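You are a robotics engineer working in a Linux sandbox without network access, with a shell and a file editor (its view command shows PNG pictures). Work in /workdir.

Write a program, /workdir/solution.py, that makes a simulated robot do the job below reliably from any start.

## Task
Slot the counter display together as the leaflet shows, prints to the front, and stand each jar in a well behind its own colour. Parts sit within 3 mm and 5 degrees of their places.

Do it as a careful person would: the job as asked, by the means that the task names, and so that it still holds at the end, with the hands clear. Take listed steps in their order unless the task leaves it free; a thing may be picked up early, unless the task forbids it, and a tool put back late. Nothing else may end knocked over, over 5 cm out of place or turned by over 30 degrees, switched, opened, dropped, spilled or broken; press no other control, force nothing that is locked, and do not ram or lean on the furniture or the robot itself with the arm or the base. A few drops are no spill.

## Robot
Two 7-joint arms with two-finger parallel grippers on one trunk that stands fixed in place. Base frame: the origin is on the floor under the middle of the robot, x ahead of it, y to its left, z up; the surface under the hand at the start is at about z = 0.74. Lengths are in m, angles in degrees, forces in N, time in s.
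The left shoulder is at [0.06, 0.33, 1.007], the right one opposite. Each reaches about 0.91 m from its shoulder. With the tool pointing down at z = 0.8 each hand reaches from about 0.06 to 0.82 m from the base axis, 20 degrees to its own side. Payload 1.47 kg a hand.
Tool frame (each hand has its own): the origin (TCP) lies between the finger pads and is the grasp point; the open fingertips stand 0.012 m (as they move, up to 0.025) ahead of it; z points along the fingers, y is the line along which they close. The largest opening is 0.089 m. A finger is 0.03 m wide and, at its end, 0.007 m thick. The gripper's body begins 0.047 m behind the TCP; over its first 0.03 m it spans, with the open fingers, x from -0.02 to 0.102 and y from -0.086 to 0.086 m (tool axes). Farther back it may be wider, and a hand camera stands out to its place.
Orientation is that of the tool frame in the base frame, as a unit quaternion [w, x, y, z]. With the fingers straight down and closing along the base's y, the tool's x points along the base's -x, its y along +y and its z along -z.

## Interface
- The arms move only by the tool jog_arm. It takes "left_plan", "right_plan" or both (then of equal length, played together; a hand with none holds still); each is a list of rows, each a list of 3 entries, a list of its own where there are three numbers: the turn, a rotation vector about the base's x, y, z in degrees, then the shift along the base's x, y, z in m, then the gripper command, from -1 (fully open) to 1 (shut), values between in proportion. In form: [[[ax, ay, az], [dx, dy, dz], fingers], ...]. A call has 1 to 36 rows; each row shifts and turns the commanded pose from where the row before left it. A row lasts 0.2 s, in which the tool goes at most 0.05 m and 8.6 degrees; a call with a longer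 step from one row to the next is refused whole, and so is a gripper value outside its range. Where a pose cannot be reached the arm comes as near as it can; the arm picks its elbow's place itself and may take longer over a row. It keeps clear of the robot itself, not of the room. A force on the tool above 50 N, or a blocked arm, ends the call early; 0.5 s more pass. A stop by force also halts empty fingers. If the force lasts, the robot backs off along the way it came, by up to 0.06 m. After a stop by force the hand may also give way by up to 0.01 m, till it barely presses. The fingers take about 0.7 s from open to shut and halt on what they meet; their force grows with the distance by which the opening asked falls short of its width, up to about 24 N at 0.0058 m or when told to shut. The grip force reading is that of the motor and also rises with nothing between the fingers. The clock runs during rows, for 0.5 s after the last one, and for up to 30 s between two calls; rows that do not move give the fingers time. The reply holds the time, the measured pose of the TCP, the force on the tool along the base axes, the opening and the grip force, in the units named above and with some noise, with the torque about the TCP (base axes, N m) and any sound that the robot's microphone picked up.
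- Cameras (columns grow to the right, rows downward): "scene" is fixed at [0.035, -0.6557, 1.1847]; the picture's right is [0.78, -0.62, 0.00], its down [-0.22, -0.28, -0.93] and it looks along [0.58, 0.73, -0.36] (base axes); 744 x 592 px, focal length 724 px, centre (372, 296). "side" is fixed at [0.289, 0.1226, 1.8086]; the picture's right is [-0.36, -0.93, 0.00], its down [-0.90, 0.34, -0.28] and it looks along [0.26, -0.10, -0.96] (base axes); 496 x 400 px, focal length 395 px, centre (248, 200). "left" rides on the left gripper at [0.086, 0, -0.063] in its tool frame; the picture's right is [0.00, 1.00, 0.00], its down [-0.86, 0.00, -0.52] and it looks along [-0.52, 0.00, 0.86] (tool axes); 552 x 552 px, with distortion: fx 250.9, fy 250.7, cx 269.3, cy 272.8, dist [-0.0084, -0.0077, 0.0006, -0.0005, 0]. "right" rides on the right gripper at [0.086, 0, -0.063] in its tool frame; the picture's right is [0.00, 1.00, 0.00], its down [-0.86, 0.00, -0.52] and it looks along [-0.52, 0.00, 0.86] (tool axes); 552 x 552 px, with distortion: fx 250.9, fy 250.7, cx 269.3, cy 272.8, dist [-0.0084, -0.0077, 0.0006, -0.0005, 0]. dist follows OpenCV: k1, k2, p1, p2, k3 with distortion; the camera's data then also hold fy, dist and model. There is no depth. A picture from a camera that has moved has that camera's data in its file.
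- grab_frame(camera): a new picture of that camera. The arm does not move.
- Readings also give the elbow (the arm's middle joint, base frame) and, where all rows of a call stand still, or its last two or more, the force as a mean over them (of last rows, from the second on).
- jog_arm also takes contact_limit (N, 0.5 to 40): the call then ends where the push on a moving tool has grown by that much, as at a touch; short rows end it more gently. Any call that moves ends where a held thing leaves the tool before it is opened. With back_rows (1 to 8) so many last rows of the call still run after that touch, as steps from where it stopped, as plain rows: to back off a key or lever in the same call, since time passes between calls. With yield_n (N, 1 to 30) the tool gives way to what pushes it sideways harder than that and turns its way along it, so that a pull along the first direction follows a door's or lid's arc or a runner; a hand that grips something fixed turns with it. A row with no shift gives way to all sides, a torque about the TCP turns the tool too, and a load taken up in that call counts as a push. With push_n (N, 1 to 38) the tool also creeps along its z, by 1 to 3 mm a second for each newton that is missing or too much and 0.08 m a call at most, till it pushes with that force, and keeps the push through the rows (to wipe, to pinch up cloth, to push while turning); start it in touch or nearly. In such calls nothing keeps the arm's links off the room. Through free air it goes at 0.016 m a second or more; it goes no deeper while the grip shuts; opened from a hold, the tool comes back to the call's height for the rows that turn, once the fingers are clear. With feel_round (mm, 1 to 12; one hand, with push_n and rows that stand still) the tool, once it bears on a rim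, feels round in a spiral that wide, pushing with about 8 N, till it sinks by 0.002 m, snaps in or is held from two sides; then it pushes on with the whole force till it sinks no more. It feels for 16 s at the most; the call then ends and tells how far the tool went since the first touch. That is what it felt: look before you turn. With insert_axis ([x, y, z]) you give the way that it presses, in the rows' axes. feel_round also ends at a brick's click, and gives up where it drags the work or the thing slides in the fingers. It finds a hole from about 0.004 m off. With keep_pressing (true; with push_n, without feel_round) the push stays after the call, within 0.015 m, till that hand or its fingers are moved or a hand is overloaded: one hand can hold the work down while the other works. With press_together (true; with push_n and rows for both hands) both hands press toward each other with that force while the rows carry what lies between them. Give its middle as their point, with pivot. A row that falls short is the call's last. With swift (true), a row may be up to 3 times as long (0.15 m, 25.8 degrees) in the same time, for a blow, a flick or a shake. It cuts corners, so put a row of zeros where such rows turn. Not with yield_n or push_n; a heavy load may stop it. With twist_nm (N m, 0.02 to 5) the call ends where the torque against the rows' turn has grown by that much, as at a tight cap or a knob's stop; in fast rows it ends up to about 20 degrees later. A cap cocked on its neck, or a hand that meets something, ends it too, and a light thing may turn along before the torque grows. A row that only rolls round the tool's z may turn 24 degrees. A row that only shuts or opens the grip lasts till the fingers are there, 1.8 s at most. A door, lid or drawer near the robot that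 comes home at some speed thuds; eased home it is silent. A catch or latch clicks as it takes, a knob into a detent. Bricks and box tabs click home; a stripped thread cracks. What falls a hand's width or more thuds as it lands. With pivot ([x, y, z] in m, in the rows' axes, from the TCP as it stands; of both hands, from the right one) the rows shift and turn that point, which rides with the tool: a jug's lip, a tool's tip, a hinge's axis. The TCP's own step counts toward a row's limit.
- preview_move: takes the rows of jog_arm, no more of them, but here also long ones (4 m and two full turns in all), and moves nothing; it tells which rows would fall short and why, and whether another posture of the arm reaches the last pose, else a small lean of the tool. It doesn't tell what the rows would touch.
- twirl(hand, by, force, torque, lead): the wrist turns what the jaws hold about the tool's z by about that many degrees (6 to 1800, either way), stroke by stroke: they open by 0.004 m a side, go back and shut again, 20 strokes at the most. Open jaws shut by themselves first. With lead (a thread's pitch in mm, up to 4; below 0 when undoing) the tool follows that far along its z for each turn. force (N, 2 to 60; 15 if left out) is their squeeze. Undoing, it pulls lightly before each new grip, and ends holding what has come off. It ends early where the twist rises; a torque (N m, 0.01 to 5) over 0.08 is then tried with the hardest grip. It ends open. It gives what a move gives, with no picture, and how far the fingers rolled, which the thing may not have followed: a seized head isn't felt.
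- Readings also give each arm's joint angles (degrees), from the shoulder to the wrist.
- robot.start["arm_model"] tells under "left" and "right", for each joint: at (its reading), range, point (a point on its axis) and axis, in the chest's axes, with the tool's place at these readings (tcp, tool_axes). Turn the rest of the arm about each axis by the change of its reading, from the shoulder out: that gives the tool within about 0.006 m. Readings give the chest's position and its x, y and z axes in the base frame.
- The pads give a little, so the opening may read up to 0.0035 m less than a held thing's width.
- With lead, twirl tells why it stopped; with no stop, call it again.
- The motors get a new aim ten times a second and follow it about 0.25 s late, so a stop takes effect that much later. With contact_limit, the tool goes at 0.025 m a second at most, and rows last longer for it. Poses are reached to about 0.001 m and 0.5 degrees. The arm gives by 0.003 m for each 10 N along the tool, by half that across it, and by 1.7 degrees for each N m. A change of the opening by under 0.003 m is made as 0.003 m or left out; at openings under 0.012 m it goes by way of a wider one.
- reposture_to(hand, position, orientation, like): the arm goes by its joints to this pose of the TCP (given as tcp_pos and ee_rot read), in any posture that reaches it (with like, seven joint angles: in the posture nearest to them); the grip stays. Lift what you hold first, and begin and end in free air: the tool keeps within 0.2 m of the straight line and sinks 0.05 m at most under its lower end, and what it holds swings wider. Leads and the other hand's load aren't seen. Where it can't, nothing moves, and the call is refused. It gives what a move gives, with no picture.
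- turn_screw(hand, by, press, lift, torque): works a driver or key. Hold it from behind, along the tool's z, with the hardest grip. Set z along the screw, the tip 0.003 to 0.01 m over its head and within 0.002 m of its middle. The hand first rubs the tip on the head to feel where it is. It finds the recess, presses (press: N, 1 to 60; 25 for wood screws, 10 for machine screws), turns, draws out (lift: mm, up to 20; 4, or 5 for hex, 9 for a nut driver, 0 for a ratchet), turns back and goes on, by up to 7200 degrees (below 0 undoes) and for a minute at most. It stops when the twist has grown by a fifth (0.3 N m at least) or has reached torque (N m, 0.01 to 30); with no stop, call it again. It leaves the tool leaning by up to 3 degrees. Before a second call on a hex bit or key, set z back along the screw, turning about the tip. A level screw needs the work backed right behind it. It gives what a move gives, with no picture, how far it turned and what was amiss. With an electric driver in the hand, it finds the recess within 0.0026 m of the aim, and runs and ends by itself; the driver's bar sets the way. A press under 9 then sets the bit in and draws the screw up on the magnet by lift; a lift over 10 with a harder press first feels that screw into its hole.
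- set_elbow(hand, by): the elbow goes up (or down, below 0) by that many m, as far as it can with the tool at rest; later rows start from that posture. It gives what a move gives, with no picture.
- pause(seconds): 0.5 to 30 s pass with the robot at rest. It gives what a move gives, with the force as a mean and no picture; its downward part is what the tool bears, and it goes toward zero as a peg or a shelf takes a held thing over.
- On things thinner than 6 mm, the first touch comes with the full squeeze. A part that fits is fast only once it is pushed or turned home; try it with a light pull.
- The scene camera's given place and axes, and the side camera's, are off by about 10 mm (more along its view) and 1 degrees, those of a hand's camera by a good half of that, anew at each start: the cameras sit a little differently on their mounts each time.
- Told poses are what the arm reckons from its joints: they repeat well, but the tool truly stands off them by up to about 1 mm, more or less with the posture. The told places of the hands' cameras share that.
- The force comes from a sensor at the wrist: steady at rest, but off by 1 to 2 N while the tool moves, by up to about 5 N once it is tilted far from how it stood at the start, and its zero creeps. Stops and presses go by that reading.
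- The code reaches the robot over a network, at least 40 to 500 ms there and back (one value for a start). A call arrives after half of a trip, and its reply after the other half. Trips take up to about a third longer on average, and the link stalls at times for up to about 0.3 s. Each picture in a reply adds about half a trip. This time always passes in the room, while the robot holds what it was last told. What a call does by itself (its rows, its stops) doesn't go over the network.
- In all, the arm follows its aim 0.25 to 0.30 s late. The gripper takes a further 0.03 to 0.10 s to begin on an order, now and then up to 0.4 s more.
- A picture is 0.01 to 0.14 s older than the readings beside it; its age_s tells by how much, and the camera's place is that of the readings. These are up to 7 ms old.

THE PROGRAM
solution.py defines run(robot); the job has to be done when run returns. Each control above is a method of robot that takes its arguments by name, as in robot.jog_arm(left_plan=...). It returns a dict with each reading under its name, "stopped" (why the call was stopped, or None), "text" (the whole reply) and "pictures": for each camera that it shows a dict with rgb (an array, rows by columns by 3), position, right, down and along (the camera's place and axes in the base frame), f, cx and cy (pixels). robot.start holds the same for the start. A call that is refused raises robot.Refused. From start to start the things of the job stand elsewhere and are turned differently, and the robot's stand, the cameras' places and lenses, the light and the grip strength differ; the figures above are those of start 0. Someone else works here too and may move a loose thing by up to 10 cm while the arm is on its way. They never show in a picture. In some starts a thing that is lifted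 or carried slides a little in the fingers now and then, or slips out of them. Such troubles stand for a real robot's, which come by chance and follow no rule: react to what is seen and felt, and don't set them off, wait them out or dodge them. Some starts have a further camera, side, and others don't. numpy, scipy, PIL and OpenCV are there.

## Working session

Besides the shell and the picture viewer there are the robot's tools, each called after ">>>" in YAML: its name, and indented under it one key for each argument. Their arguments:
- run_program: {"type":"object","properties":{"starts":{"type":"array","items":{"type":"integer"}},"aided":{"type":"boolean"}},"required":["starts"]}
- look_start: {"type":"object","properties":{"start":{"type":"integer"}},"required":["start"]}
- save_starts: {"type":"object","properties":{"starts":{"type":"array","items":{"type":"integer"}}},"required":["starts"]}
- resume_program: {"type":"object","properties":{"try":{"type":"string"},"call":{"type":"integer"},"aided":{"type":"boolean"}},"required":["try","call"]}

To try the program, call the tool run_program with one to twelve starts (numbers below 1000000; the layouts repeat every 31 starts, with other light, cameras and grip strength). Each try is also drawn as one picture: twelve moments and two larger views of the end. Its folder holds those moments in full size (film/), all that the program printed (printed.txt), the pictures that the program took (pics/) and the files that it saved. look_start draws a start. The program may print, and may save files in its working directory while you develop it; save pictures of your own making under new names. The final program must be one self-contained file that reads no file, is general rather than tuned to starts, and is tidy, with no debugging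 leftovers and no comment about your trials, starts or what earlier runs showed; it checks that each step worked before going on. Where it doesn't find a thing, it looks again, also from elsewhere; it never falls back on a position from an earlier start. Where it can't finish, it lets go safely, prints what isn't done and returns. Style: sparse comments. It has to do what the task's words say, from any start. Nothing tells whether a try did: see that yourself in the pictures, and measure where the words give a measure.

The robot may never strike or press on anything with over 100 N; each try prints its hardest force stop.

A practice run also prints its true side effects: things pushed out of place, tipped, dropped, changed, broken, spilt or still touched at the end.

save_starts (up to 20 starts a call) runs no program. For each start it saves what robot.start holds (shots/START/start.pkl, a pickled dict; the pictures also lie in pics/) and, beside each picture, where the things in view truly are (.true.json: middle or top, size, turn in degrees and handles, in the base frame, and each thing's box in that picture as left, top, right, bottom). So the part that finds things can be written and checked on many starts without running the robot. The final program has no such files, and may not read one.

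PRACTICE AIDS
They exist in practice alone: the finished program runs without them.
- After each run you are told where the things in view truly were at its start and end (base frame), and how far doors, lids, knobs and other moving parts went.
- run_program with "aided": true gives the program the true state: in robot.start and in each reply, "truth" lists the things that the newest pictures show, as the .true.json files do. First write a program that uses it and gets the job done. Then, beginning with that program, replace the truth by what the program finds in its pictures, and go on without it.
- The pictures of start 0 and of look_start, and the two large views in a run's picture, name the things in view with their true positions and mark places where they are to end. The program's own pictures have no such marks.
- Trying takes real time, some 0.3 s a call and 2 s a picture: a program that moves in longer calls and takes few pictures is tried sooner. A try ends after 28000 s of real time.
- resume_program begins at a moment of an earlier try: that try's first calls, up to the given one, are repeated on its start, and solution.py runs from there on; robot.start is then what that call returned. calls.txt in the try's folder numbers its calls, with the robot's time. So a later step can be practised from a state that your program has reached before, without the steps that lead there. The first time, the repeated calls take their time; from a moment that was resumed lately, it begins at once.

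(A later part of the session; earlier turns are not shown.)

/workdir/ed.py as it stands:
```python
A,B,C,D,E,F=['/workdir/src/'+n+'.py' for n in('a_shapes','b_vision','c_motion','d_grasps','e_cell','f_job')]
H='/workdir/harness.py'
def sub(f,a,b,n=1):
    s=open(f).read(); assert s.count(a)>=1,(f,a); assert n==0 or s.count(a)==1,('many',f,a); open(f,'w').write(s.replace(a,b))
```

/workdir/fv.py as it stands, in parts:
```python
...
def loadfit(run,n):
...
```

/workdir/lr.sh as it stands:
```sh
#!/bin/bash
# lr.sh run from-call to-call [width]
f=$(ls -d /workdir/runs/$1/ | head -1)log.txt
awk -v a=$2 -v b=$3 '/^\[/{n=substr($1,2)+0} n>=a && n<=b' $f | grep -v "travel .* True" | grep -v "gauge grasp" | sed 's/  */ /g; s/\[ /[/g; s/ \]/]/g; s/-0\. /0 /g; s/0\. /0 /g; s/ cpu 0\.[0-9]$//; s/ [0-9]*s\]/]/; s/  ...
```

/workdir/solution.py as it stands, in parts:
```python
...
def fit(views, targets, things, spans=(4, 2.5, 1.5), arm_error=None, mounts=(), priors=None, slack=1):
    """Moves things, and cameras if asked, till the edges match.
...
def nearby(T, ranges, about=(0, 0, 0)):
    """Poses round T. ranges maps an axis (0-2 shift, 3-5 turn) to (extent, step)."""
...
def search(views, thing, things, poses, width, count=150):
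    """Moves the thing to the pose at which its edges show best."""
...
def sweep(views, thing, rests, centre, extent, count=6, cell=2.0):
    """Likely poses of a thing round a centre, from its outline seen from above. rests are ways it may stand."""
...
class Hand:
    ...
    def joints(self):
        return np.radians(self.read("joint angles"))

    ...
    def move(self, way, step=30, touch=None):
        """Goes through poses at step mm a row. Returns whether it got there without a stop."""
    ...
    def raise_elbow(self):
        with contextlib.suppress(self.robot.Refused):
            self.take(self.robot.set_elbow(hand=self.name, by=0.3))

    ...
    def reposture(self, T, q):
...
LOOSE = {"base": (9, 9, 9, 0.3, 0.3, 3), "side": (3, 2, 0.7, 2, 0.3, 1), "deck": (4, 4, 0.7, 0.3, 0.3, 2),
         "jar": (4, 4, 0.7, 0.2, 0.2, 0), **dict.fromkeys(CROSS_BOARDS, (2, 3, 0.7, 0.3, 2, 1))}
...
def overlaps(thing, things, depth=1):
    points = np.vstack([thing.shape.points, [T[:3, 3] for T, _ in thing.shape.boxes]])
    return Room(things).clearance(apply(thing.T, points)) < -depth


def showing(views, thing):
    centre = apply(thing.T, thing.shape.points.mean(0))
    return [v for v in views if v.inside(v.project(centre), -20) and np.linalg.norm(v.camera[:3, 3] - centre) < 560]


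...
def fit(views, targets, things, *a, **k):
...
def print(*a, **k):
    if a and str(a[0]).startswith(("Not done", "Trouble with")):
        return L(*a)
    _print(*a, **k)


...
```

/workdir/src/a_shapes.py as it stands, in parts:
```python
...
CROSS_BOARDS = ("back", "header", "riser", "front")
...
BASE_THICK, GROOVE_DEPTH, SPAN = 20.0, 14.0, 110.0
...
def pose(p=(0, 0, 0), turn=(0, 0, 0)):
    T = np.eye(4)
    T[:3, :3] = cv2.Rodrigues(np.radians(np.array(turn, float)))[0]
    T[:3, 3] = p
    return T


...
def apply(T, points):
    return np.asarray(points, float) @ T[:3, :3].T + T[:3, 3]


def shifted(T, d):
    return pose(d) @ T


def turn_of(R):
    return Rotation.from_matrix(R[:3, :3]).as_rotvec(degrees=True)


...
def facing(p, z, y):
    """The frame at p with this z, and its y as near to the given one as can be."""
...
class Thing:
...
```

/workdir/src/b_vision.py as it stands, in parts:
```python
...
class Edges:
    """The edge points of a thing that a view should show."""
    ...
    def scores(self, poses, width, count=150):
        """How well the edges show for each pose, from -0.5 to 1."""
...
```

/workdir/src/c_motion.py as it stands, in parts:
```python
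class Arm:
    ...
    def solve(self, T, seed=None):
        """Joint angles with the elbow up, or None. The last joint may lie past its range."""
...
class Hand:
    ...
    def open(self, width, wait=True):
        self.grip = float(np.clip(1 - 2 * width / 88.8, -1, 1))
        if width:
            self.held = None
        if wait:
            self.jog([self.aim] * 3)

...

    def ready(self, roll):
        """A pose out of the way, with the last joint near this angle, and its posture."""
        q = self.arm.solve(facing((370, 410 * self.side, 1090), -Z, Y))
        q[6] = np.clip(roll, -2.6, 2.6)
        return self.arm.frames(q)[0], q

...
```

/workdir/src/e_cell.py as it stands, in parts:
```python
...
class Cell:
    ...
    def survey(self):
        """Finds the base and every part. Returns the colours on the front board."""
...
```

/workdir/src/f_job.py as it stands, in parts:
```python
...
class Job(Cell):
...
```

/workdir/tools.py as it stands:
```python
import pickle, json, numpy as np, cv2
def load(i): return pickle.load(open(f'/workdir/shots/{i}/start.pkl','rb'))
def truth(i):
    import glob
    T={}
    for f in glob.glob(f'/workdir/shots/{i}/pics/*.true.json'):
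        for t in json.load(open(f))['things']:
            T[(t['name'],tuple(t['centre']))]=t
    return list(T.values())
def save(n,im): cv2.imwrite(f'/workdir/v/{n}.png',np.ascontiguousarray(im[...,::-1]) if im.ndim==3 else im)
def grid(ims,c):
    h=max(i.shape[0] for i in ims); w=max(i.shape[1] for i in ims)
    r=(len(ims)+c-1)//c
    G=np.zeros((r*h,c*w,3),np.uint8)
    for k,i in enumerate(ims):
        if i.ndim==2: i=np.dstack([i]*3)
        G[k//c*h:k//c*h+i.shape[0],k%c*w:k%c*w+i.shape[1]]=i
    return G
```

```bash
cd /workdir; cat > t43.py <<'EOF'
from fv import *
import solution as S
run,n=sys.argv[1:3]
views,things,targets=loadfit(run,n)
base=[t for t in things if t.kind=='base'][0]
front=[t for t in things if t.kind=='front'][0]
known=[t for t in things if t.kind in('base','back','header','riser')]
rests=[pose((base.T[2,3]-BASE_THICK)*Z,(turn_of(base.T)[2]+a)*Z) for a in range(-6,7,3)]
for T in sweep(views,Thing('front',np.eye(4)),rests,apply(base.T,(-60,0,0)),(210,480),5):
    t=Thing('front',T); seen=showing(views,t)
    s=search(seen,t,known,nearby(T,{1:(24,1.5),0:(4,1),5:(2,1)}),1.8,100)
    print(T[:3,3].round(0),turn_of(T).round(0),'->',t.T[:3,3].round(0),'%.2f'%s,overlaps(t,known),fit(seen,{t:LOOSE['front']},known)[t],t.T[:3,3].round(0))
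for dy in range(-60,61,4):
    t=Thing('front',shifted(front.T,dy*Y))
    print(dy,'%.2f'%search(showing(views,t),t,known,np.array([t.T]),1.8,100),end='; ')
print(CROSS_BOARDS)
EOF
python3 t43.py 032_start163 88; python3 t43.py 031_start163 89; sed -n 95,175p src/a_shapes.py
```

```text
[583. 348. 749.] [ 0.  0. -0.] -> [584. 351. 749.] 0.89 False (np.float64(0.9218855218855219), 1485) [584. 351. 750.]
[583. 296. 749.] [ 0.  0. -0.] -> [584. 301. 749.] 0.61 True (np.float64(0.6379703534777651), 1754) [584. 299. 750.]
[583. 400. 749.] [ 0.  0. -0.] -> [584. 403. 749.] 0.71 False (np.float64(0.7142857142857143), 1036) [584. 403. 749.]
[583. 244. 749.] [ 0.  0. -0.] -> [584. 247. 749.] 0.46 True (np.float64(0.4929282346778418), 1909) [584. 247. 750.]
[583. 452. 749.] [ 0.  0. -0.] -> [583. 455. 749.] 0.51 False (np.float64(0.5150115473441108), 866) [584. 455. 749.]
-60 0.72; -56 0.76; -52 0.89; -48 0.80; -44 0.73; -40 0.73; -36 0.71; -32 0.71; -28 0.69; -24 0.66; -20 0.66; -16 0.66; -12 0.65; -8 0.60; -4 0.62; 0 0.71; 4 0.61; 8 0.57; 12 0.59; 16 0.57; 20 0.56; 24 0.51; 28 0.47; 32 0.47; 36 0.45; 40 0.45; 44 0.41; 48 0.43; 52 0.50; 56 0.44; 60 0.40; ('back', 'header', 'riser', 'front')
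[583. 350. 749.] [ 0.  0. -0.] -> [584. 352. 749.] 0.89 False (np.float64(0.9270762997974341), 1481) [584. 351. 750.]
[583. 296. 749.] [ 0.  0. -0.] -> [584. 301. 749.] 0.61 True (np.float64(0.6394751853964632), 1753) [584. 299. 750.]
[583. 402. 749.] [ 0.  0. -0.] -> [584. 402. 749.] 0.71 False (np.float64(0.7199612403100775), 1032) [584. 403. 749.]
[583. 244. 749.] [ 0.  0. -0.] -> [585. 247. 749.] 0.44 True (np.float64(0.4888888888888889), 1935) [584. 247. 749.]
[583. 454. 749.] [ 0.  0. -0.] -> [583. 456. 749.] 0.51 False (np.float64(0.5103926096997691), 866) [584. 455. 749.]
-60 0.50; -56 0.55; -52 0.60; -48 0.55; -44 0.55; -40 0.57; -36 0.59; -32 0.59; -28 0.60; -24 0.59; -20 0.63; -16 0.62; -12 0.71; -8 0.71; -4 0.77; 0 0.89; 4 0.79; 8 0.73; 12 0.73; 16 0.71; 20 0.71; 24 0.68; 28 0.65; 32 0.66; 36 0.66; 40 0.65; 44 0.60; 48 0.62; 52 0.71; 56 0.61; 60 0.57; ('back', 'header', 'riser', 'front')
        axes = [np.linspace(-h, h, int(np.ceil(2 * h / step)) + 1) for h in half]
        grid = np.stack(np.meshgrid(*axes), -1).reshape(-1, 3)
        points.append(apply(T, grid[(np.abs(grid) >= half - 1e-6).any(1)]))
    return np.vstack(points)


class Shape:
    """Edges to look for, each between two faces, and boxes that fill the solid."""

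    def __init__(self, boxes):
        self.boxes = boxes
        self.points = skin(boxes, 9)
        self.middle = np.average([T[:3, 3] for T, _ in boxes], 0, [half.prod() for _, half in boxes])
        self.rows, self.long_edges = np.zeros((0, 22)), []

    def edge(self, a, b, face_a, face_b):
        """A face is (normal, direction into it, tone, width)."""
        length = np.linalg.norm(b - a)
        n = max(2, int(length / 4))
        faces = np.hstack([*face_a, *face_b])
        rows = [np.r_[a + (b - a) * (k + 0.7) / (n + 0.4), (b - a) / length, faces] for k in range(n)]
        self.rows = np.vstack([self.rows, rows])
        if length > 120:
            self.long_edges.append(facing((a + b) / 2, b - a, face_a[0]))

    def prism(self, outline, u, v, depth, tones, wall=WHITE, flat=False):
        """The outline runs anticlockwise round the solid in (u, v) and is drawn out along u x v."""
        w = np.cross(u, v)
        corners = [a * u + b * v for a, b in outline]
        thick = depth[1] - depth[0]
        sides = []
        for a, b in zip(corners, corners[1:] + corners[:1]):
            along, length = unit(b - a), np.linalg.norm(b - a)
            normal = np.cross(along, w)
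            sides.append((a, along, normal, length))
            for d, sign, cap in zip(depth, (-1, 1), tones):
                if cap is None or length < 4.5 and len(corners) < 28:
                    continue
                other = (sign * w, normal, wall, 10) if flat else (normal, -sign * w, wall, thick)
                self.edge(a + d * w, b + d * w, (sign * w, -normal, cap, 10), other)
        for (_, t0, n0, l0), (a, t1, n1, l1) in zip(sides[-1:] + sides, sides):
            if not flat and None not in tones and t0 @ t1 < 0.9:
                self.edge(a + depth[0] * w, a + depth[1] * w, (n0, -t0, wall, l0), (n1, t1, wall, l1))
        return self


def base_shape():
    shape = Shape([box((-93.3, 96.7), (-130, 130), (-BASE_THICK, 0))])
    shape.prism(rectangle(1.7, 0, 95, 130), X, Y, (-BASE_THICK, 0), (None, PRINT), DARK)
    for y in (SPAN, -SPAN):
        shape.prism(rectangle(0, y, 86.1, 4)[::-1], X, Y, (-GROOVE_DEPTH, 0), (None, PRINT), DARK)
    shape.prism([(-47.1, -11), (-47.1, 11), (-61.8, 0)], X, Y, (0, 0), (None, WHITE), PRINT, flat=True)
    return shape


def side_shape():
    outline = [(-84, 0), (84, 0), (84, 134), (73.5, 134), (71, 131.5), (71, 54), (65, 54), (65, 86.5),
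               (62.5, 89), (47, 89), (47, 99), (44, 102), (26, 102), (23, 99), (23, 89), (7.5, 89),
               (5, 86.5), (5, 54), (-1, 54), (-1, 86.5), (-3.5, 89), (-11, 89), (-11, 44), (-26.5, 44),
               (-26.5, 54), (-29.5, 57), (-47.5, 57), (-50.5, 54), (-50.5, 44), (-65, 44), (-67.5, 41.5),
               (-67.5, 28.5), (-73.5, 28.5), (-73.5, 41.5), (-76, 44), (-84, 44)]
    columns = [(-84, 84, 28.5), (-84, -73.5, 44), (-67.5, 84, 44), (-50.5, -26.5, 57), (-11, 84, 54),
               (-11, -1, 89), (5, 65, 89), (23, 47, 102), (71, 84, 134)]
    shape = Shape([box((a, b), (-2.5, 2.5), (0, top)) for a, b, top in columns])
    return shape.prism(outline, X, Z, (-2.5, 2.5), (PRINT, PRINT))


def cross_shape(height, slot, face=PRINT, ear=0):
    half = [(104.5, 0), (107, 2.5), (107, slot), (113, slot), (113, 2.5), (115.5, 0), (125, 0), (125, height + ear)]
    spans = [(-107, 107, 0, height), (-125, 125, slot, height), (113, 125, 0, height), (-125, -113, 0, height)]
    if ear:
        half += [(105, height + ear), (101, height + ear - 4), (101, height)]
        spans += [(101, 125, height, height + ear), (-125, -101, height, height + ear)]
    shape = Shape([box((-2.5, 2.5), (a, b), (lo, hi)) for a, b, lo, hi in spans])
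    shape.prism(mirrored(half), Y, Z, (-2.5, 2.5), (face, WHITE))
    if face == WHITE:
        for y in WELLS:
            shape.prism(rectangle(y, 21.5, 23, 13.5)[::-1], Y, Z, (-2.5, -2.5), (WHITE, None), PRINT, flat=True)
    return shape
```

>>> save_starts:
  starts: [163]

```text
shots/163: start.pkl, pics/000_scene.true.json, pics/000_right.true.json, pics/000_left.true.json, pics/000_side.true.json
```

```bash
cd /workdir; ls runs/032_start163/pics | head -8; ls runs/032_start163/pics | wc -l; cat runs/032_start163/pics/$(ls runs/032_start163/pics | grep json | sed -n 6p) | cut -c1-700; cat dev.py | head -30; grep -n "take_stock\|calibrate" runs/032_start163/log.txt | cut -c1-200
```

```text
000_left.json
000_left.png
000_right.json
000_right.png
000_scene.json
000_scene.png
000_side.json
000_side.png
894
{"position": [0.4493, 0.0445, 1.0339], "right": [-0.0878, 0.9962, 0.0013], "down": [0.5852, 0.0505, 0.8094], "along": [0.8061, 0.0718, -0.5873], "f": 250.9, "cx": 269.3, "cy": 272.8, "fy": 250.7, "dist": [-0.0084, -0.0077, 0.0006, -0.0005, 0], "model": "radial", "age_s": 0.037}
import sys,glob,pickle
sys.path.insert(0,'/workdir')
from tools import *
exec(''.join(open(f).read() for f in sorted(glob.glob('/workdir/src/[a-f]_*.py'))))
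def qpose(p,q):
    T=np.eye(4); T[:3,:3]=Rotation.from_quat([*q[1:],q[0]]).as_matrix(); T[:3,3]=np.array(p)*1e3; return T
def campose(c):
    T=np.eye(4); T[:3,:3]=Rotation.from_matrix(np.array([c['right'],c['down'],c['along']]).T).as_matrix(); T[:3,3]=np.array(c['position'])*1e3; return T
def oldview(f,mounts,k=1):
    r=pickle.load(open(f,'rb')); h=list(r['pictures'])[0]; s=r['state']; c=r['pictures'][h]
    tool=campose(c)@inv(NOMINAL_MOUNT); tool[:3,3]+=k*(np.array(s[h+'_tcp_pos'])*1e3-tool[:3,3])
    o='left' if h=='right' else 'right'; To=qpose(s[o+'_tcp_pos'],s[o+'_ee_rot'])
    hb=[(tool@T,a) for T,a in gripper_boxes(s[h+'_opening']*1e3)[:-1]]+[(To@T,a) for T,a in gripper_boxes(s[o+'_opening']*1e3)]
    v=View(c,tool,mounts[h],hb); v.name=f.split('/')[-1][:-4]; v.h=h; return v
def draw(v,targets,things,s=2,crop=None,flip=True):
    im=cv2.resize(np.clip(v.rgb,0,255).astype(np.uint8),None,fx=s,fy=s,interpolation=cv2.INTER_CUBIC)
    for t in targets:
        e=Edges(v,t,things)
        if not len(e.P): continue
        e.find(1.5); ok=(e.weight>.2)&(abs(e.misses())<1)
        for p,o in zip(v.project(apply(t.T,e.P)),ok):
            cv2.circle(im,tuple(int(x) for x in ((p+.5)*s-.5)*16),16,(0,255,0) if o else (255,0,0),-1,shift=4)
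    if flip: im=im[::-1,::-1]
    if crop: im=im[crop[1]*s:crop[3]*s,crop[0]*s:crop[2]*s]
    return np.ascontiguousarray(im)
np.set_printoptions(precision=2,suppress=True,linewidth=170)
def ortho(v,T,a,b,ra,rb,s=8,gain=1,step=5):
    u=np.arange(ra[0],ra[1],1/s); w=np.arange(rb[1],rb[0],-1/s)
    P=apply(T,u[None,:,None]*np.array(a)+w[:,None,None]*np.array(b))
    m=v.project(P).astype(np.float32); im=np.clip(cv2.remap(v.rgb,m[...,0],m[...,1],cv2.INTER_CUBIC)*gain,0,255).astype(np.uint8)
24:[32 54s] calibrate left n6 mount [0.5 0.2 5.1 0.2 0.2 0.1] base [670.1  65.4 769.7   0.    0.1   0.1] cpu 3.7
51:[71 122s] calibrate right n6 mount [-1.8 -1.8  1.3  0.   0.2 -0.1] base [668.   67.1 767.7  -0.    0.2   0.1] cpu 3.1
63:[88 156s] take_stock None cpu 49.4
64:[88 156s] take_stock None cpu 0.0
65:[88 156s] take_stock None cpu 0.0
```

```bash
cd /workdir; ls runs/032_start163/pics | sed -n 9,14p; cat > replay.py <<'EOF'
"""A robot that repeats a try's replies."""
from dev import *
import json,os
class Fake:
    class Refused(Exception): pass
    def __init__(self,run):
        self.d='/workdir/runs/'+run; self.k=0
        self.start=pickle.load(open('/workdir/shots/%s/start.pkl'%run.split('start')[1],'rb'))
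        self.f=open(self.d+'/rec.pkl','rb')
        self.pics=sorted(p for p in glob.glob(self.d+'/pics/*.png') if not os.path.basename(p).startswith('000'))
    def __getattr__(self,name):
        def call(**k):
            n,a,r=pickle.load(self.f); self.k+=1
            assert n==name,(self.k,n,name)
            if n=='grab_frame':
                p=self.pics.pop(0); c=json.load(open(p[:-3]+'json')); c['rgb']=cv2.imread(p)[...,::-1]
                r['pictures']={k['camera']:c}
            return r
        return call
EOF
cat > t44.py <<'EOF'
from replay import *
import dev
job=Job(Fake('032_start163'))
def rec(kind,colour,views,things,rests,centre,extent,count=1):
    if kind=='front':
        for T in sweep(views,Thing('front',np.eye(4)),rests,centre,extent,5):
            t=Thing('front',T); seen=showing(views,t)
            s=search(seen,t,things,nearby(T,{1:(24,1.5),0:(4,1),5:(2,1)}),1.8,100)
            print(T[:3,3].round(0),turn_of(T).round(0),'->',t.T[:3,3].round(0),'%.2f'%s,overlaps(t,things),fit(seen,{t:LOOSE['front']},things)[t],t.T[:3,3].round(0))
        sys.exit()
    r=old(kind,colour,views,things,rests,centre,extent,count)
    print(kind,[t.T[:3,3] for t in r]); return r
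old=dev.recognise; dev.recognise=rec
job.survey()
EOF
python3 t44.py
```

```text
010_left.json
010_left.png
014_left.json
014_left.png
021_left.json
021_left.png
base [array([667.2 ,  63.48, 773.89])]
back [array([751.45, 351.42, 749.2 ])]
header [array([640.48, 350.47, 749.43])]
riser [array([695.35, 350.55, 750.27])]
[584. 347. 748.] [0. 0. 0.] -> [584. 351. 748.] 0.69 False (np.float64(0.5943080357142857), 1792) [585. 350. 749.]
[584. 399. 748.] [0. 0. 0.] -> [585. 402. 748.] 0.69 False (np.float64(0.7129094412331407), 1038) [585. 403. 749.]
[584. 295. 748.] [0. 0. 0.] -> [584. 299. 748.] 0.54 True (np.float64(0.44723092998955066), 1914) [585. 298. 750.]
[584. 243. 748.] [0. 0. 0.] -> [584. 247. 748.] 0.38 True (np.float64(0.3156437471158283), 2167) [585. 246. 750.]
[584. 451. 748.] [0. 0. 0.] -> [584. 454. 748.] 0.50 False (np.float64(0.5196304849884527), 866) [585. 455. 749.]
```

```bash
cd /workdir; cat > t45.py <<'EOF'
from fv import *
import re,collections
out=collections.defaultdict(list)
for d in sorted(glob.glob('/workdir/runs/02[159]*')+glob.glob('/workdir/runs/03*')):
    run=os.path.basename(d)
    n=min(int(re.findall(r'fit(\d+)',f)[0]) for f in glob.glob(d+'/fit*.pkl'))
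    views,things,targets=loadfit(run,n)
    if len(targets)<10: continue
    for t in things:
        if t.kind in ('base','jar'): continue
        ax=0 if t.kind=='side' else 1
        seen=showing(views,t); poses=nearby(t.T,{ax:(110,1)})
        sets=[e for e in (Edges(v,t,things) for v in seen) if len(e.P)>8]
        tot=np.average([e.scores(poses,1.8,150) for e in sets],0,[np.sqrt(len(e.P)) for e in sets])
        dd=np.arange(-110,111); far=np.abs(dd)>12
        out[t.kind].append((round(tot[~far].max()-tot[far].max(),2),round(tot[~far].max(),2),int(dd[tot.argmax()]),run))
for k,v in out.items(): print(k,len(v),'median margin',np.median([x[0] for x in v]),sorted(v)[:3])
EOF
time python3 t45.py 2>&1 | sed 's/np.float64//g'
```

```text
deck 96 median margin 0.34 [((0.28), (1.0), 0, '030_start135'), ((0.29), (0.74), 1, '031_start163'), ((0.29), (0.98), 1, '025_start122')]
back 48 median margin 0.46 [((0.4), (0.7), 0, '031_start173'), ((0.4), (0.71), -1, '030_start130'), ((0.41), (0.72), -1, '030_start138')]
riser 48 median margin 0.27 [((0.23), (0.83), 1, '031_start173'), ((0.23), (0.85), 1, '032_start164'), ((0.23), (0.87), 1, '031_start162')]
header 48 median margin 0.28 [((0.26), (0.82), -1, '032_start181'), ((0.26), (0.84), -1, '029_start22'), ((0.27), (0.79), -1, '031_start172')]
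front 48 median margin 0.18 [((-0.17), (0.71), -51, '032_start163'), ((0.15), (0.88), 1, '029_start15'), ((0.16), (0.85), 1, '021_start114')]
side 96 median margin 0.445 [((0.38), (0.68), 0, '021_start112'), ((0.39), (0.67), 0, '029_start7'), ((0.39), (0.67), 0, '030_start148')]
real	2m21.342s
user	1m43.166s
sys	0m2.014s
```

```bash
cd /workdir; grep -h -c "REFUSED" runs/0[23]*/log.txt | sort | uniq -c; grep -H "REFUSED" runs/0[123]*/log.txt | cut -c1-170 | head -20; sed -n 1,196p src/c_motion.py
```

```text
     96 0
      2 1
      1 3
runs/019_start4/log.txt:[423 962s]   REFUSED reposture_to it found no way there; nothing moved
runs/027_start17/log.txt:[692 1238s]   REFUSED reposture_to it found no way there; nothing moved
runs/027_start17/log.txt:[693 1238s]   REFUSED reposture_to it found no way there; nothing moved
runs/027_start17/log.txt:[695 1239s]   REFUSED reposture_to it found no way there; nothing moved
runs/027_start24/log.txt:[755 1337s]   REFUSED reposture_to it found no way there; nothing moved
runs/032_start163/log.txt:[441 782s]   REFUSED reposture_to it found no way there; nothing moved


class Arm:
    """Joint model of one arm, in radians."""

    def __init__(self, model, chest):
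        self.at, self.limits = np.radians(model["at"]), np.radians(model["range"])
        self.limits[5, 0] = np.radians(12)  # keeps the wrist from flipping over
        self.limits[6] += np.radians((-14, 14))  # the elbow swings to make up for the last joint
        self.points = np.array(model["point"]) * 1e3 + chest
        self.axes = unit(np.array(model["axis"]))
        self.tool = pose(np.array(model["tcp"]) * 1e3 + chest, turn_of(np.array(model["tool_axes"]).T))
        self.shoulder, elbow, wrist = self.points[[1, 3, 5]]
        self.length = np.linalg.norm(elbow - self.shoulder) + np.linalg.norm(wrist - elbow)
        local = apply(inv(self.tool), wrist)
        self.back, self.aside = -local[2], np.hypot(*local[:2])

    def spare(self, T):
        """How much further the wrist could stretch."""
        s = (self.shoulder - T[:3, 3]) @ T[:3, :3]
        return self.length - np.hypot(s[2] + self.back, np.hypot(*s[:2]) - self.aside)

    def frames(self, q):
        F, points, axes = np.eye(4), [], []
        for point, axis, angle in zip(self.points, self.axes, q - self.at):
            points.append(apply(F, point))
            axes.append(F[:3, :3] @ axis)
            step = pose(turn=np.degrees(angle) * axis)
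            step[:3, 3] = point - step[:3, :3] @ point
            F = F @ step
        return F @ self.tool, np.array(points), np.array(axes)

    def solve(self, T, seed=None):
        """Joint angles with the elbow up, or None. The last joint may lie past its range."""
        q = seed
        if seed is None:
            d = T[:3, 3] - self.back * T[:3, 2] - self.shoulder
            q = np.array([np.arctan2(d[1], d[0]) * self.axes[0, 2], 0.3, 0, 1.6, 0, 1.2, 0])
            F, _, axes = self.frames(q)
            q[6] = np.arctan2(np.cross(F[:3, 1], T[:3, 1]) @ axes[6], F[:3, 1] @ T[:3, 1])
        for i in range(50):
            F, points, axes = self.frames(q)
            miss = np.r_[T[:3, 3] - F[:3, 3], 250 * cv2.Rodrigues(T[:3, :3] @ F[:3, :3].T)[0].ravel()]
            if (i > 5 or seed is not None) and np.linalg.norm(miss) < 0.5:
                if seed is None:
                    q[6] = (q[6] + np.pi) % (2 * np.pi) - np.pi
                return q
            J = np.vstack([np.cross(axes, F[:3, 3] - points).T, 250 * axes.T])
            inverse = J.T @ np.linalg.inv(J @ J.T + 30 * np.eye(6))
            pull = -q * (0, 0, 0.5, 0, 0.05, 0, 0) * (i < 12 and seed is None)
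            step = inverse @ miss + pull - inverse @ (J @ pull)
            q = q + step / max(1, np.abs(step).max() / 0.4)
        return None

    def margin(self, q):
        """Degrees to the nearest joint limit."""
        return -180 if q is None else np.degrees(np.min([q - self.limits[:, 0], self.limits[:, 1] - q]))

    def follow(self, poses, q):
        """Joint angles along poses, or None where they come near a limit."""
        postures, least = [], min(4, self.margin(self.solve(poses[0], q)) - 1)
        for T in poses:
            q = self.solve(T, q)
            if q is None or self.margin(q) < least:
                return None
            postures.append(q)
        return postures

    def link_boxes(self, q):
        points = self.frames(q)[1]
        return [rod(points[a], points[b], r) for a, b, r in ((1, 3, 60), (3, 5, 52), (5, 6, 45))]

    def bulk(self, q, opening):
        """Boxes round the arm and its hand, with some room to spare."""
        tool = self.frames(q)[0]
        boxes = [(tool @ T, half) for T, half in gripper_boxes(opening)] + self.link_boxes(q)
        return [(T, half + 12) for T, half in boxes]

    def link_points(self, q):
        return skin(self.link_boxes(q)[1:], 36)


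def rod(a, b, radius):
    across = (-radius, radius)
    return box(across, across, (-radius, np.linalg.norm(b - a) + radius), facing(a, b - a, Y + 0.1))


def between(A, B, share):
    T = pose(turn=share * turn_of(B @ inv(A))) @ A
    T[:3, 3] = A[:3, 3] + share * (B[:3, 3] - A[:3, 3])
    return T


def trace(poses, step=15, turn=6):
    out = [poses[0]]
    for A, B in zip(poses, poses[1:]):
        n = max(1, int(np.ceil(np.max(np.divide(gap(A, B), (step, turn))))))
        out += [between(A, B, k / n) for k in range(1, n + 1)]
    return out


@functools.lru_cache(None)
def gripper_points(opening):
    boxes = gripper_boxes(opening)
    return np.vstack([skin(boxes[:5], 11), skin(boxes[5:], 6)])


def laden_points(opening, thing, grasp, sag):
    """Points of a hand and its load, in the tool's frame, with room for the load to slide down by a vector."""
    points = apply(grasp, thing.shape.points)
    return np.vstack([gripper_points(round(opening)), points, points - sag])


class Room:
    """Obstacles, for measuring clearances."""

    def __init__(self, things=(), boxes=(), floor=-np.inf):
        self.things, self.boxes, self.floor = things, boxes, floor
        solids = [(b, False) for thing in things if thing.kind != "jar" for b in thing.boxes()]
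        solids += [(box((-JAR_RADIUS, JAR_RADIUS), (-JAR_RADIUS, JAR_RADIUS), (0, JAR_HEIGHT), thing.T), True)
                   for thing in things if thing.kind == "jar"]
        self.solids = solids + [(b, False) for b in boxes]
        centres = np.array([T[:3, 3] for (T, _), _ in self.solids]).reshape(-1, 3)
        spreads = np.array([np.abs(T[:3, :3]) @ half for (T, half), _ in self.solids]).reshape(-1, 3)
        self.low, self.high = centres - spreads, centres + spreads

    def plus(self, things, boxes):
        return Room([*self.things, *things], [*self.boxes, *boxes], self.floor)

    def depths(self, points):
        """Roughly how far each point lies outside everything."""
        least = points[:, 2] - self.floor
        for (T, half), _ in self.solids:
            least = np.minimum(least, (np.abs((points - T[:3, 3]) @ T[:3, :3]) - half).max(1))
        return least

    def clearance(self, points, far=24.0):
        """Least distance of the points from anything, below zero inside it, far at most."""
        P = np.ascontiguousarray(points.T)
        low, high = P.min(1), P.max(1)
        least = min(far, low[2] - self.floor)
        apart = np.maximum(self.low - high, low - self.high).max(1)
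        for k in np.argsort(apart):
            if apart[k] >= least or least < -3:
                break
            near = P[:, P[2] < self.high[k, 2] + max(least, 0)]
            if near.size:
                (T, half), is_round = self.solids[k]
                d = np.abs(T[:3, :3].T @ (near - T[:3, 3:]))
                d = np.array([np.hypot(d[0], d[1]), d[2]]) - half[1:, None] if is_round else d - half[:, None]
                depth = d.max(0).min()
                if depth < least:
                    least = min(least, depth if depth < 0 else np.sqrt((np.maximum(d, 0) ** 2).sum(0).min()))
        return least


def route(arm, room, points, start, goal, need=14.0):
    """The shortest clear way up, across and down for the points that ride with the tool, or None."""
    ends = [(T, min(need, room.clearance(apply(T, points)) - 1)) for T in (start, goal)]
    spare = min(3, arm.spare(start) - 0.1, arm.spare(goal) - 0.1)

    def clear(T):
        limit = min(c + 0.3 * max(0, np.linalg.norm((T - E)[:2, 3]) - 10) for E, c in ends)
        return arm.spare(T) >= spare and room.clearance(apply(T, points)) >= min(need, limit)

    def over(T, z, back):
        return shifted(T, (-back, 0, max(0, z - T[2, 3])))

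    low = min(start[2, 3], goal[2, 3])
    ways = [[start, goal]]
    for rise, back in itertools.product((0, 15, 30, 50, 75, 100, 130, 170, 220, 280), (0, 20, 60, 140)):
        a, b = over(start, low + rise, back), over(goal, low + rise, back)
        ways.append([start, a, b, goal])
        if back:
            ways += [[start, over(start, low + rise, 0), b, goal], [start, a, over(goal, low + rise, 0), goal],
                     [start, over(start, low + rise, 0), a, b, over(goal, low + rise, 0), goal]]
    ways.sort(key=lambda way: sum(np.linalg.norm((A - B)[:3, 3]) for A, B in zip(way, way[1:])) + len(way))
    known = {}

    def leg_clear(A, B):
        key = A.tobytes(), B.tobytes()
        if key not in known:
            steps = trace([A, B])
            known[key] = all(clear(steps[k]) for k in np.argsort(np.arange(len(steps)) % 4, kind="stable"))
        return known[key]

    for way in ways:
        if all(arm.spare(T) >= spare for T in way) and all(leg_clear(A, B) for A, B in zip(way, way[1:])):
            return [B for A, B in zip(way, way[1:]) if max(gap(A, B)) > 0.01]
    return None


def clear_way(arm, room, points, start, joints, goal):
    """A route that the joints can follow with the arm's links clear, or None."""
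    way = route(arm, room, points, start, goal)
    postures = way is not None and arm.follow(trace([start, *way], 50, 15), joints)
```

```bash
cd /workdir; for x in "019_start4 419 426" "027_start17 688 698" "027_start24 751 758"; do ./lr.sh $x 130; echo; done; cat > t46.py <<'EOF'
import pickle,numpy as np
np.set_printoptions(precision=1,suppress=True,linewidth=150)
f=open('runs/032_start163/rec.pkl','rb'); k=0
while k<442:
    name,a,r=pickle.load(f); k+=1
    if k>=434: print(k,name,np.array(r.get('right_joint angles',[0])),r.get('right_tcp_pos'),r.get('right_ee_rot'))
EOF
python3 t46.py; grep -c " rep " runs/032_start164/log.txt;  grep -h " rep " runs/0[23]*/log.txt | grep -c "w[45]\."
```

```text
[420] jog l n19 [369.9 410.4 1089.3] F [0 0.1 0.] w12.8 J7 -104 
[422] jog r n18 [368.6 -409.8 1089.6] F [-0.8 -0.7 0.5] w13.6 J7 12 
[423] REFUSED reposture_to it found no way there; nothing moved
[423] travel right False
[423] RECOVER Trouble('there is no way to it')
[423] plan thing [519.9 -238.7 748.5 -0.1 0.3 -0.]
 left c7.5 w36 tip [4.1 0 44.9] z [0.5 0 -0.9] y [0 1. 0.] take w58 [0 0 0.] put h3.0 [0 0 16.]
[425] jog l n24 [489.5 -239. 850.8] F [-0.2 0.8 0.1] w12.8 J7 -97 
[426] jog l n2 [489.6 -238.4 851.2] F [-0.1 0.4 0.4] w57.6 J7 -98 

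[688] jog l n9 c8 [740.1 -116.9 951.5] F [-0.1 -0.3 0.1] w41.5 J7 -102 
[688] misfit 0.2 0.2 3.2 [0.1 -0.1 3.1 -0.2 0.2 16.]
[690] fit [689, 690] lake 0.81/167 [1. -0.7 -4.5 -0.2 0 0.]
[690] misfit 1.2 0.4 -1.3 [1.2 -0.4 -1.5 -0.3 0.1 16.1]
[690] STEP 12 pine jar in the lower deck real 1591
[690] misfit 52.2 377.6 -53.3 [-53. -377.4 -53.8 0 0.4 -0.1]
[690] plan thing [629.6 -334.2 749.3 -0.1 0 -0.1]
 right c4.6 w36 tip [2.1 0 40.9] z [0.3 0 -1.] y [0 1. 0.] take w58 [0 0 -15.] put h0.0 [0 0 8.] cpu 1.3
[691] jog l n18 [666.7 -117.3 1065.5] F [-0.3 -0.2 0.4] w12.7 J7 -137 
[692] REFUSED reposture_to it found no way there; nothing moved
[693] REFUSED reposture_to it found no way there; nothing moved
[694] jog l n19 [667. -116.8 1065.4] F [-0.4 -0.4 0.4] w12.7 J7 -137 
[695] REFUSED reposture_to it found no way there; nothing moved
[696] jog r n7 [536.9 -82.4 1075.6] F [-0.4 -0.1 0.5] w12.7 J7 -74 
[697] rep r n0 [370.5 -410.3 1090.] F [-0.5 0.2 0.6] w12.7 J7 0 

[751] preview: left hand would fall short: row 1 (row 1: joint 7 at its end (1 is at the shoulder); short by 0.044 m and 0.0 degre
[753] jog l n36 [405. 281.4 1042.2] F [0.5 -1.7 -2.4] w35.5 J7 127 
[754] jog l n9 [368.9 409.9 1089.7] F [0.7 -1.6 -2.] w35.5 J7 117 
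[755] REFUSED reposture_to it found no way there; nothing moved
[755] travel left False
[755] RECOVER Trouble('there is no way to its place')
[757] jog l n36 [517. -112. 901.8] F [0.6 -1.1 -1.9] w35.5 J7 161 
[758] jog l n8 [549.7 -229. 861.1] F [1. -1.5 -1.6] w35.5 J7 175 

434 jog_arm [ 129.1  -55.1 -110.3  110.5  -15.7   29.9   45.8] [0.6427, -0.1374, 0.8802] [-0.375, 0.888, -0.265, -0.016]
435 jog_arm [ 129.1  -55.1 -110.3  110.5  -15.7   29.9   45.8] [0.6427, -0.1374, 0.8801] [-0.375, 0.888, -0.265, -0.016]
436 preview_move [0] None None
437 jog_arm [ 129.1  -55.1 -110.3  110.5  -15.6   29.9   45.8] [0.6427, -0.1373, 0.8801] [-0.376, 0.888, -0.265, -0.017]
438 set_elbow [ 164.1  -28.  -152.7  107.6   47.6   40.     4.5] [0.6425, -0.1374, 0.8809] [-0.376, 0.888, -0.265, -0.017]
439 preview_move [0] None None
440 jog_arm [ 130.5   34.4 -155.1  124.1   13.6   87.8  -10.1] [0.371, -0.4091, 1.0909] [0.002, 0.986, -0.165, -0.001]
441 set_elbow [ 142.5   32.  -163.2  124.4    8.6   86.5   -4.7] [0.371, -0.4092, 1.0907] [0.002, 0.986, -0.165, -0.001]
442 set_elbow [ 142.4   32.  -163.1  124.4    8.7   86.6   -4.8] [0.371, -0.4091, 1.0909] [0.002, 0.986, -0.165, 0.0]
24
0
```

```bash
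cd /workdir; cat > e27.py <<'EOF'
from ed import *
sub(C,'''    def ready(self, roll):
        """A pose out of the way, with the last joint near this angle, and its posture."""
        q = self.arm.solve(facing((370, 410 * self.side, 1090), -Z, Y))
''','''    def ready(self, roll, ahead=370):
        """A pose out of the way, with the last joint near this angle, and its posture."""
        q = self.arm.solve(facing((ahead, 410 * self.side, 1090), -Z, Y))
''')
EOF
python3 e27.py; cat > t47.py <<'EOF'
from replay import *
job=Job(Fake('032_start163'))
for h in job.hands:
  for x in (300,370,430,480,530,600): print(h.name,x,np.degrees(h.ready(0,x)[1]).round(0))
print(np.degrees(job.hands[1].arm.limits).round(0).tolist())
EOF
python3 t47.py; grep -n "reposture" runs/027_start24/calls.txt | tail -3;  sed -n 438,443p runs/032_start163/calls.txt; sed -n 420,425p runs/019_start4/calls.txt; sed -n 752,757p runs/027_start24/calls.txt; sed -n 689,694p runs/027_start17/calls.txt
```

```text
left 300 [-18. -44.   0. 133.   0.  91.   0.]
left 370 [-14. -30.   0. 125.   0.  86.   0.]
left 430 [-12. -19.   0. 116.   0.  83.   0.]
left 480 [-11. -10.   0. 107.   0.  83.   0.]
left 530 [-10.  -0.   0.  97.   0.  83.   0.]
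left 600 [-8. 14. -0. 79.  0. 87.  0.]
right 300 [-18. -44.   0. 133.   0.  91.   0.]
right 370 [-14. -30.   0. 125.   0.  86.   0.]
right 430 [-12. -19.   0. 116.   0.  83.   0.]
right 480 [-11. -10.   0. 107.  -0.  83.   0.]
right 530 [-10.  -0.   0.  97.  -0.  83.   0.]
right 600 [-8. 14.  0. 79. -0. 87.  0.]
[[-175.0, 175.0], [-116.0, 118.0], [-175.0, 175.0], [-3.0, 181.0], [-175.0, 175.0], [12.0, 178.0], [-189.0, 189.0]]
2007:2007 3075.2 s reposture_to
2013:2013 3084.2 s reposture_to
2031:2031 3103.2 s reposture_to
438 775.7 s set_elbow
439 776.2 s preview_move
440 782.4 s jog_arm
441 783.6 s set_elbow
442 784.6 s set_elbow
443 792.5 s jog_arm
420 956.0 s jog_arm
421 956.5 s preview_move
422 962.2 s jog_arm
423 963.8 s preview_move
424 969.8 s jog_arm
425 971.5 s jog_arm
752 1327.2 s preview_move
753 1335.0 s jog_arm
754 1337.4 s jog_arm
755 1337.6 s preview_move
756 1345.5 s jog_arm
757 1347.7 s jog_arm
689 1232.2 s grab_frame
690 1232.4 s grab_frame
691 1237.8 s jog_arm
692 1239.1 s jog_arm
693 1241.7 s jog_arm
694 1244.4 s reposture_to
```

```bash
cd /workdir; cat src/[a-z]_*.py > solution.py; cat >> solution.py <<'EOF'


def run(robot):
    import pickle
    if "arm_model" not in robot.start:
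        robot.start["arm_model"] = pickle.load(open("/workdir/shots/163/start.pkl", "rb"))["arm_model"]
    job = Job(robot)
    hand = max(job.hands, key=lambda h: abs(h.joints[2]))
    print(hand.name, np.degrees(hand.joints).round(0), hand.T[:3, 3].round(0))
    hand.grip = 1.0 if hand.opening < 10 or hand.opening > 30 else 0.7
    for roll, x in ((2.0, 370), (0, 370), (2.0, 530), (2.0, 370)):
        print(roll, x, hand.reposture(*hand.ready(roll, x)), np.degrees(hand.joints).round(0))
EOF
```

```text
(no output)
```

>>> resume_program:
  try: "032_start163"
  call: 440

```text
start 163: the program ran to its end; ended at 788 s after 4 calls; force stops 0; side effects: display front is still touched; picture: runs/034_start163/film.png
truly, at the start (base frame, m): stepped side board middle [0.673, -0.107, 0.816], turned -90.0 degrees; stepped side board middle [0.673, -0.155, 0.816], turned -90.0 degrees; jar deck middle [0.478, 0.328, 0.756], turned -88.0 degrees; jar deck middle [0.517, 0.065, 0.756], turned -90.0 degrees; low front board middle [0.585, 0.35, 0.771], turned -90.0 degrees; riser board middle [0.696, 0.35, 0.793], turned -90.0 degrees; tall back board middle [0.752, 0.35, 0.831], turned -90.0 degrees; header sign middle [0.64, 0.35, 0.794], turned -90.0 degrees; pine bath salts jar middle [0.73, -0.22, 0.777], turned -104.0 degrees; lemon bath salts jar middle [0.59, -0.3, 0.777], turned -77.0 degrees; rose bath salts jar middle [0.52, -0.14, 0.777], turned -100.0 degrees; lake bath salts jar middle [0.73, -0.3, 0.777], turned -73.0 degrees; pine bath salts jar middle [0.59, -0.22, 0.777], turned -96.0 degrees; lemon bath salts jar middle [0.66, -0.3, 0.777], turned -69.0 degrees; rose bath salts jar middle [0.66, -0.22, 0.777], turned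 -92.0 degrees; lake bath salts jar middle [0.52, -0.26, 0.777], turned -115.0 degrees
truly, at the end (base frame, m): stepped side board middle [0.671, 0.175, 0.822], turned -90.0 degrees; stepped side board middle [0.669, -0.045, 0.822], turned -90.0 degrees; jar deck middle [0.631, 0.065, 0.806], turned -90.0 degrees; jar deck middle [0.705, 0.066, 0.851], turned -91.0 degrees; low front board middle [0.371, -0.41, 1.051], turned 51.0 degrees; riser board middle [0.672, 0.065, 0.813], turned -90.0 degrees; tall back board middle [0.738, 0.065, 0.852], turned -90.0 degrees; header sign middle [0.64, 0.35, 0.794], turned -90.0 degrees; pine bath salts jar middle [0.73, -0.22, 0.777], turned -104.0 degrees; lemon bath salts jar middle [0.59, -0.3, 0.777], turned -77.0 degrees; rose bath salts jar middle [0.52, -0.14, 0.777], turned -100.0 degrees; lake bath salts jar middle [0.73, -0.3, 0.777], turned -73.0 degrees; pine bath salts jar middle [0.59, -0.22, 0.777], turned -96.0 degrees; lemon bath salts jar middle [0.66, -0.3, 0.777], turned -69.0 degrees; rose bath salts jar middle [0.66, -0.22, 0.777], turned -92.0 degrees; lake bath salts jar middle [0.52, -0.26, 0.777], turned -115.0 degrees
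right [ 130.   34. -155.  124.   14.   88.  -10.] [ 371. -409. 1091.]
2.0 370 False [ 130.   34. -155.  124.   14.   88.  -10.]
0 370 False [ 130.   34. -155.  124.   14.   88.  -10.]
2.0 530 True [ 28.  -0. -38.  97.  -0.  83. 115.]
2.0 370 True [-16. -30.   1. 125.   0.  86. 114.]
```

>>> resume_program:
  try: "027_start24"
  call: 754

```text
start 24: the program ran to its end; ended at 1338 s after 4 calls; force stops 0; side effects: display lemon is still touched; picture: runs/035_start24/film.png
truly, at the start (base frame, m): stepped side board middle [0.623, -0.107, 0.816], turned -90.0 degrees; stepped side board middle [0.623, -0.155, 0.816], turned -90.0 degrees; jar deck middle [0.467, 0.35, 0.756], turned -90.0 degrees; jar deck middle [0.469, 0.021, 0.756], turned 92.0 degrees; low front board middle [0.535, 0.35, 0.771], turned -90.0 degrees; riser board middle [0.646, 0.35, 0.793], turned -90.0 degrees; tall back board middle [0.702, 0.35, 0.831], turned -90.0 degrees; header sign middle [0.59, 0.35, 0.794], turned -90.0 degrees; pine bath salts jar middle [0.68, -0.22, 0.777], turned -104.0 degrees; lemon bath salts jar middle [0.54, -0.3, 0.777], turned -77.0 degrees; rose bath salts jar middle [0.453, -0.171, 0.777], turned 113.0 degrees; lake bath salts jar middle [0.671, -0.309, 0.777], turned -23.0 degrees; pine bath salts jar middle [0.54, -0.22, 0.777], turned -96.0 degrees; lemon bath salts jar middle [0.61, -0.3, 0.777], turned -69.0 degrees; rose bath salts jar middle [0.61, -0.22, 0.777], turned -92.0 degrees; lake bath salts jar middle [0.453, -0.277, 0.777], turned 51.0 degrees
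truly, at the end (base frame, m): stepped side board middle [0.62, 0.175, 0.822], turned -90.0 degrees; stepped side board middle [0.62, -0.045, 0.822], turned -90.0 degrees; jar deck middle [0.655, 0.065, 0.851], turned -90.0 degrees; jar deck middle [0.582, 0.065, 0.806], turned 90.0 degrees; low front board middle [0.549, 0.065, 0.791], turned -90.0 degrees; riser board middle [0.622, 0.065, 0.813], turned -90.0 degrees; tall back board middle [0.688, 0.066, 0.851], turned -90.0 degrees; header sign middle [0.688, 0.066, 0.951], turned -90.0 degrees; pine bath salts jar middle [0.655, 0.144, 0.876], turned -59.0 degrees; lemon bath salts jar middle [0.365, 0.411, 1.048], turned -61.0 degrees; rose bath salts jar middle [0.453, -0.171, 0.777], turned 113.0 degrees; lake bath salts jar middle [0.654, -0.013, 0.876], turned -68.0 degrees; pine bath salts jar middle [0.583, 0.143, 0.831], turned 4.0 degrees; lemon bath salts jar middle [0.656, 0.091, 0.876], turned 4.0 degrees; rose bath salts jar middle [0.656, 0.04, 0.876], turned -144.0 degrees; lake bath salts jar middle [0.453, -0.277, 0.777], turned 51.0 degrees
left [ 100.   48. -139.  123.   29.   96.  117.] [ 369.  410. 1090.]
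2.0 370 False [ 100.   48. -139.  123.   29.   96.  117.]
0 370 False [ 100.   48. -139.  123.   29.   96.  117.]
2.0 530 False [ 100.   48. -139.  123.   29.   96.  117.]
2.0 370 False [ 100.   48. -139.  123.   29.   96.  117.]
```

>>> resume_program:
  try: "027_start17"
  call: 691

```text
start 17: the program ran to its end; ended at 1238 s after 4 calls; force stops 0; side effects: none; picture: runs/036_start17/film.png
truly, at the start (base frame, m): stepped side board middle [0.723, -0.207, 0.816], turned -90.0 degrees; stepped side board middle [0.723, -0.255, 0.816], turned -90.0 degrees; jar deck middle [0.567, 0.25, 0.756], turned -90.0 degrees; jar deck middle [0.567, -0.035, 0.756], turned -90.0 degrees; low front board middle [0.635, 0.25, 0.771], turned -90.0 degrees; riser board middle [0.746, 0.25, 0.793], turned -90.0 degrees; tall back board middle [0.802, 0.25, 0.831], turned -90.0 degrees; header sign middle [0.69, 0.25, 0.794], turned -90.0 degrees; pine bath salts jar middle [0.78, -0.32, 0.777], turned -104.0 degrees; lemon bath salts jar middle [0.64, -0.4, 0.777], turned -77.0 degrees; rose bath salts jar middle [0.57, -0.24, 0.777], turned -100.0 degrees; lake bath salts jar middle [0.78, -0.4, 0.777], turned -73.0 degrees; pine bath salts jar middle [0.63, -0.334, 0.777], turned -23.0 degrees; lemon bath salts jar middle [0.71, -0.4, 0.777], turned -69.0 degrees; rose bath salts jar middle [0.71, -0.32, 0.777], turned -92.0 degrees; lake bath salts jar middle [0.57, -0.36, 0.777], turned -115.0 degrees
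truly, at the end (base frame, m): stepped side board middle [0.721, 0.075, 0.822], turned -90.0 degrees; stepped side board middle [0.721, -0.145, 0.822], turned -90.0 degrees; jar deck middle [0.757, -0.034, 0.851], turned -90.0 degrees; jar deck middle [0.683, -0.034, 0.806], turned -90.0 degrees; low front board middle [0.65, -0.035, 0.791], turned -90.0 degrees; riser board middle [0.723, -0.035, 0.813], turned -90.0 degrees; tall back board middle [0.789, -0.035, 0.851], turned -90.0 degrees; header sign middle [0.788, -0.035, 0.951], turned -90.0 degrees; pine bath salts jar middle [0.757, 0.044, 0.876], turned -61.0 degrees; lemon bath salts jar middle [0.674, -0.339, 0.777], turned -85.0 degrees; rose bath salts jar middle [0.69, -0.182, 0.773], turned -69.0 degrees; lake bath salts jar middle [0.757, -0.112, 0.876], turned -64.0 degrees; pine bath salts jar middle [0.63, -0.334, 0.777], turned -23.0 degrees; lemon bath salts jar middle [0.756, -0.008, 0.876], turned -17.0 degrees; rose bath salts jar middle [0.757, -0.06, 0.876], turned -111.0 degrees; lake bath salts jar middle [0.57, -0.36, 0.777], turned -115.0 degrees
left [  86.   85. -104.   68.   53.   55. -138.] [ 667. -117. 1065.]
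2.0 370 False [  86.   85. -104.   68.   53.   55. -138.]
0 370 False [  86.   85. -104.   68.   53.   55. -138.]
2.0 530 False [  86.   85. -104.   68.   53.   55. -138.]
2.0 370 False [  86.   85. -104.   68.   53.   55. -138.]
```

```bash
cd /workdir; cat src/[a-z]_*.py > solution.py; cat >> solution.py <<'EOF'


def run(robot):
    import pickle
    if "arm_model" not in robot.start:
        robot.start["arm_model"] = pickle.load(open("/workdir/shots/163/start.pkl", "rb"))["arm_model"]
    job = Job(robot)
    hand = max(job.hands, key=lambda h: abs(h.joints[2]))
    print(hand.name, np.degrees(hand.joints).round(0), hand.T[:3, 3].round(0))
    hand.grip = 1.0 if hand.opening < 10 or hand.opening > 30 else 0.7
    print(hand.reposture(*hand.ready(-2)))
    print(hand.move([shifted(hand.aim, 160 * X)]), np.degrees(hand.joints).round(0))
    hand.raise_elbow()
    print(np.degrees(hand.joints).round(0))
    for roll, x in ((-2.0, 530), (-2.0, 370)):
        print(roll, x, hand.reposture(*hand.ready(roll, x)), np.degrees(hand.joints).round(0))
EOF
```

```text
(no output)
```

>>> resume_program:
  try: "027_start24"
  call: 754

```text
start 24: the program ran to its end; ended at 1348 s after 5 calls; force stops 0; side effects: display lemon is still touched; picture: runs/037_start24/film.png
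truly, at the start (base frame, m): stepped side board middle [0.623, -0.107, 0.816], turned -90.0 degrees; stepped side board middle [0.623, -0.155, 0.816], turned -90.0 degrees; jar deck middle [0.467, 0.35, 0.756], turned -90.0 degrees; jar deck middle [0.469, 0.021, 0.756], turned 92.0 degrees; low front board middle [0.535, 0.35, 0.771], turned -90.0 degrees; riser board middle [0.646, 0.35, 0.793], turned -90.0 degrees; tall back board middle [0.702, 0.35, 0.831], turned -90.0 degrees; header sign middle [0.59, 0.35, 0.794], turned -90.0 degrees; pine bath salts jar middle [0.68, -0.22, 0.777], turned -104.0 degrees; lemon bath salts jar middle [0.54, -0.3, 0.777], turned -77.0 degrees; rose bath salts jar middle [0.453, -0.171, 0.777], turned 113.0 degrees; lake bath salts jar middle [0.671, -0.309, 0.777], turned -23.0 degrees; pine bath salts jar middle [0.54, -0.22, 0.777], turned -96.0 degrees; lemon bath salts jar middle [0.61, -0.3, 0.777], turned -69.0 degrees; rose bath salts jar middle [0.61, -0.22, 0.777], turned -92.0 degrees; lake bath salts jar middle [0.453, -0.277, 0.777], turned 51.0 degrees
truly, at the end (base frame, m): stepped side board middle [0.62, 0.175, 0.822], turned -90.0 degrees; stepped side board middle [0.62, -0.045, 0.822], turned -90.0 degrees; jar deck middle [0.655, 0.065, 0.851], turned -90.0 degrees; jar deck middle [0.582, 0.065, 0.806], turned 90.0 degrees; low front board middle [0.549, 0.065, 0.791], turned -90.0 degrees; riser board middle [0.622, 0.065, 0.813], turned -90.0 degrees; tall back board middle [0.688, 0.066, 0.851], turned -90.0 degrees; header sign middle [0.688, 0.066, 0.951], turned -90.0 degrees; pine bath salts jar middle [0.655, 0.144, 0.876], turned -59.0 degrees; lemon bath salts jar middle [0.369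, 0.406, 1.048], turned 35.0 degrees; rose bath salts jar middle [0.453, -0.171, 0.777], turned 113.0 degrees; lake bath salts jar middle [0.654, -0.013, 0.876], turned -68.0 degrees; pine bath salts jar middle [0.583, 0.143, 0.831], turned 4.0 degrees; lemon bath salts jar middle [0.656, 0.091, 0.876], turned 4.0 degrees; rose bath salts jar middle [0.656, 0.04, 0.876], turned -144.0 degrees; lake bath salts jar middle [0.453, -0.277, 0.777], turned 51.0 degrees
left [ 100.   48. -139.  123.   29.   96.  117.] [ 369.  410. 1090.]
False
True [ 71.  26. -99.  96.  26.  89. 134.]
[ 82.   5. -94.  97.   5.  84. 150.]
-2.0 530 True [  30.   -0.  -40.   97.    0.   83. -115.]
-2.0 370 True [ -12.  -30.   -2.  125.   -1.   86. -114.]
```

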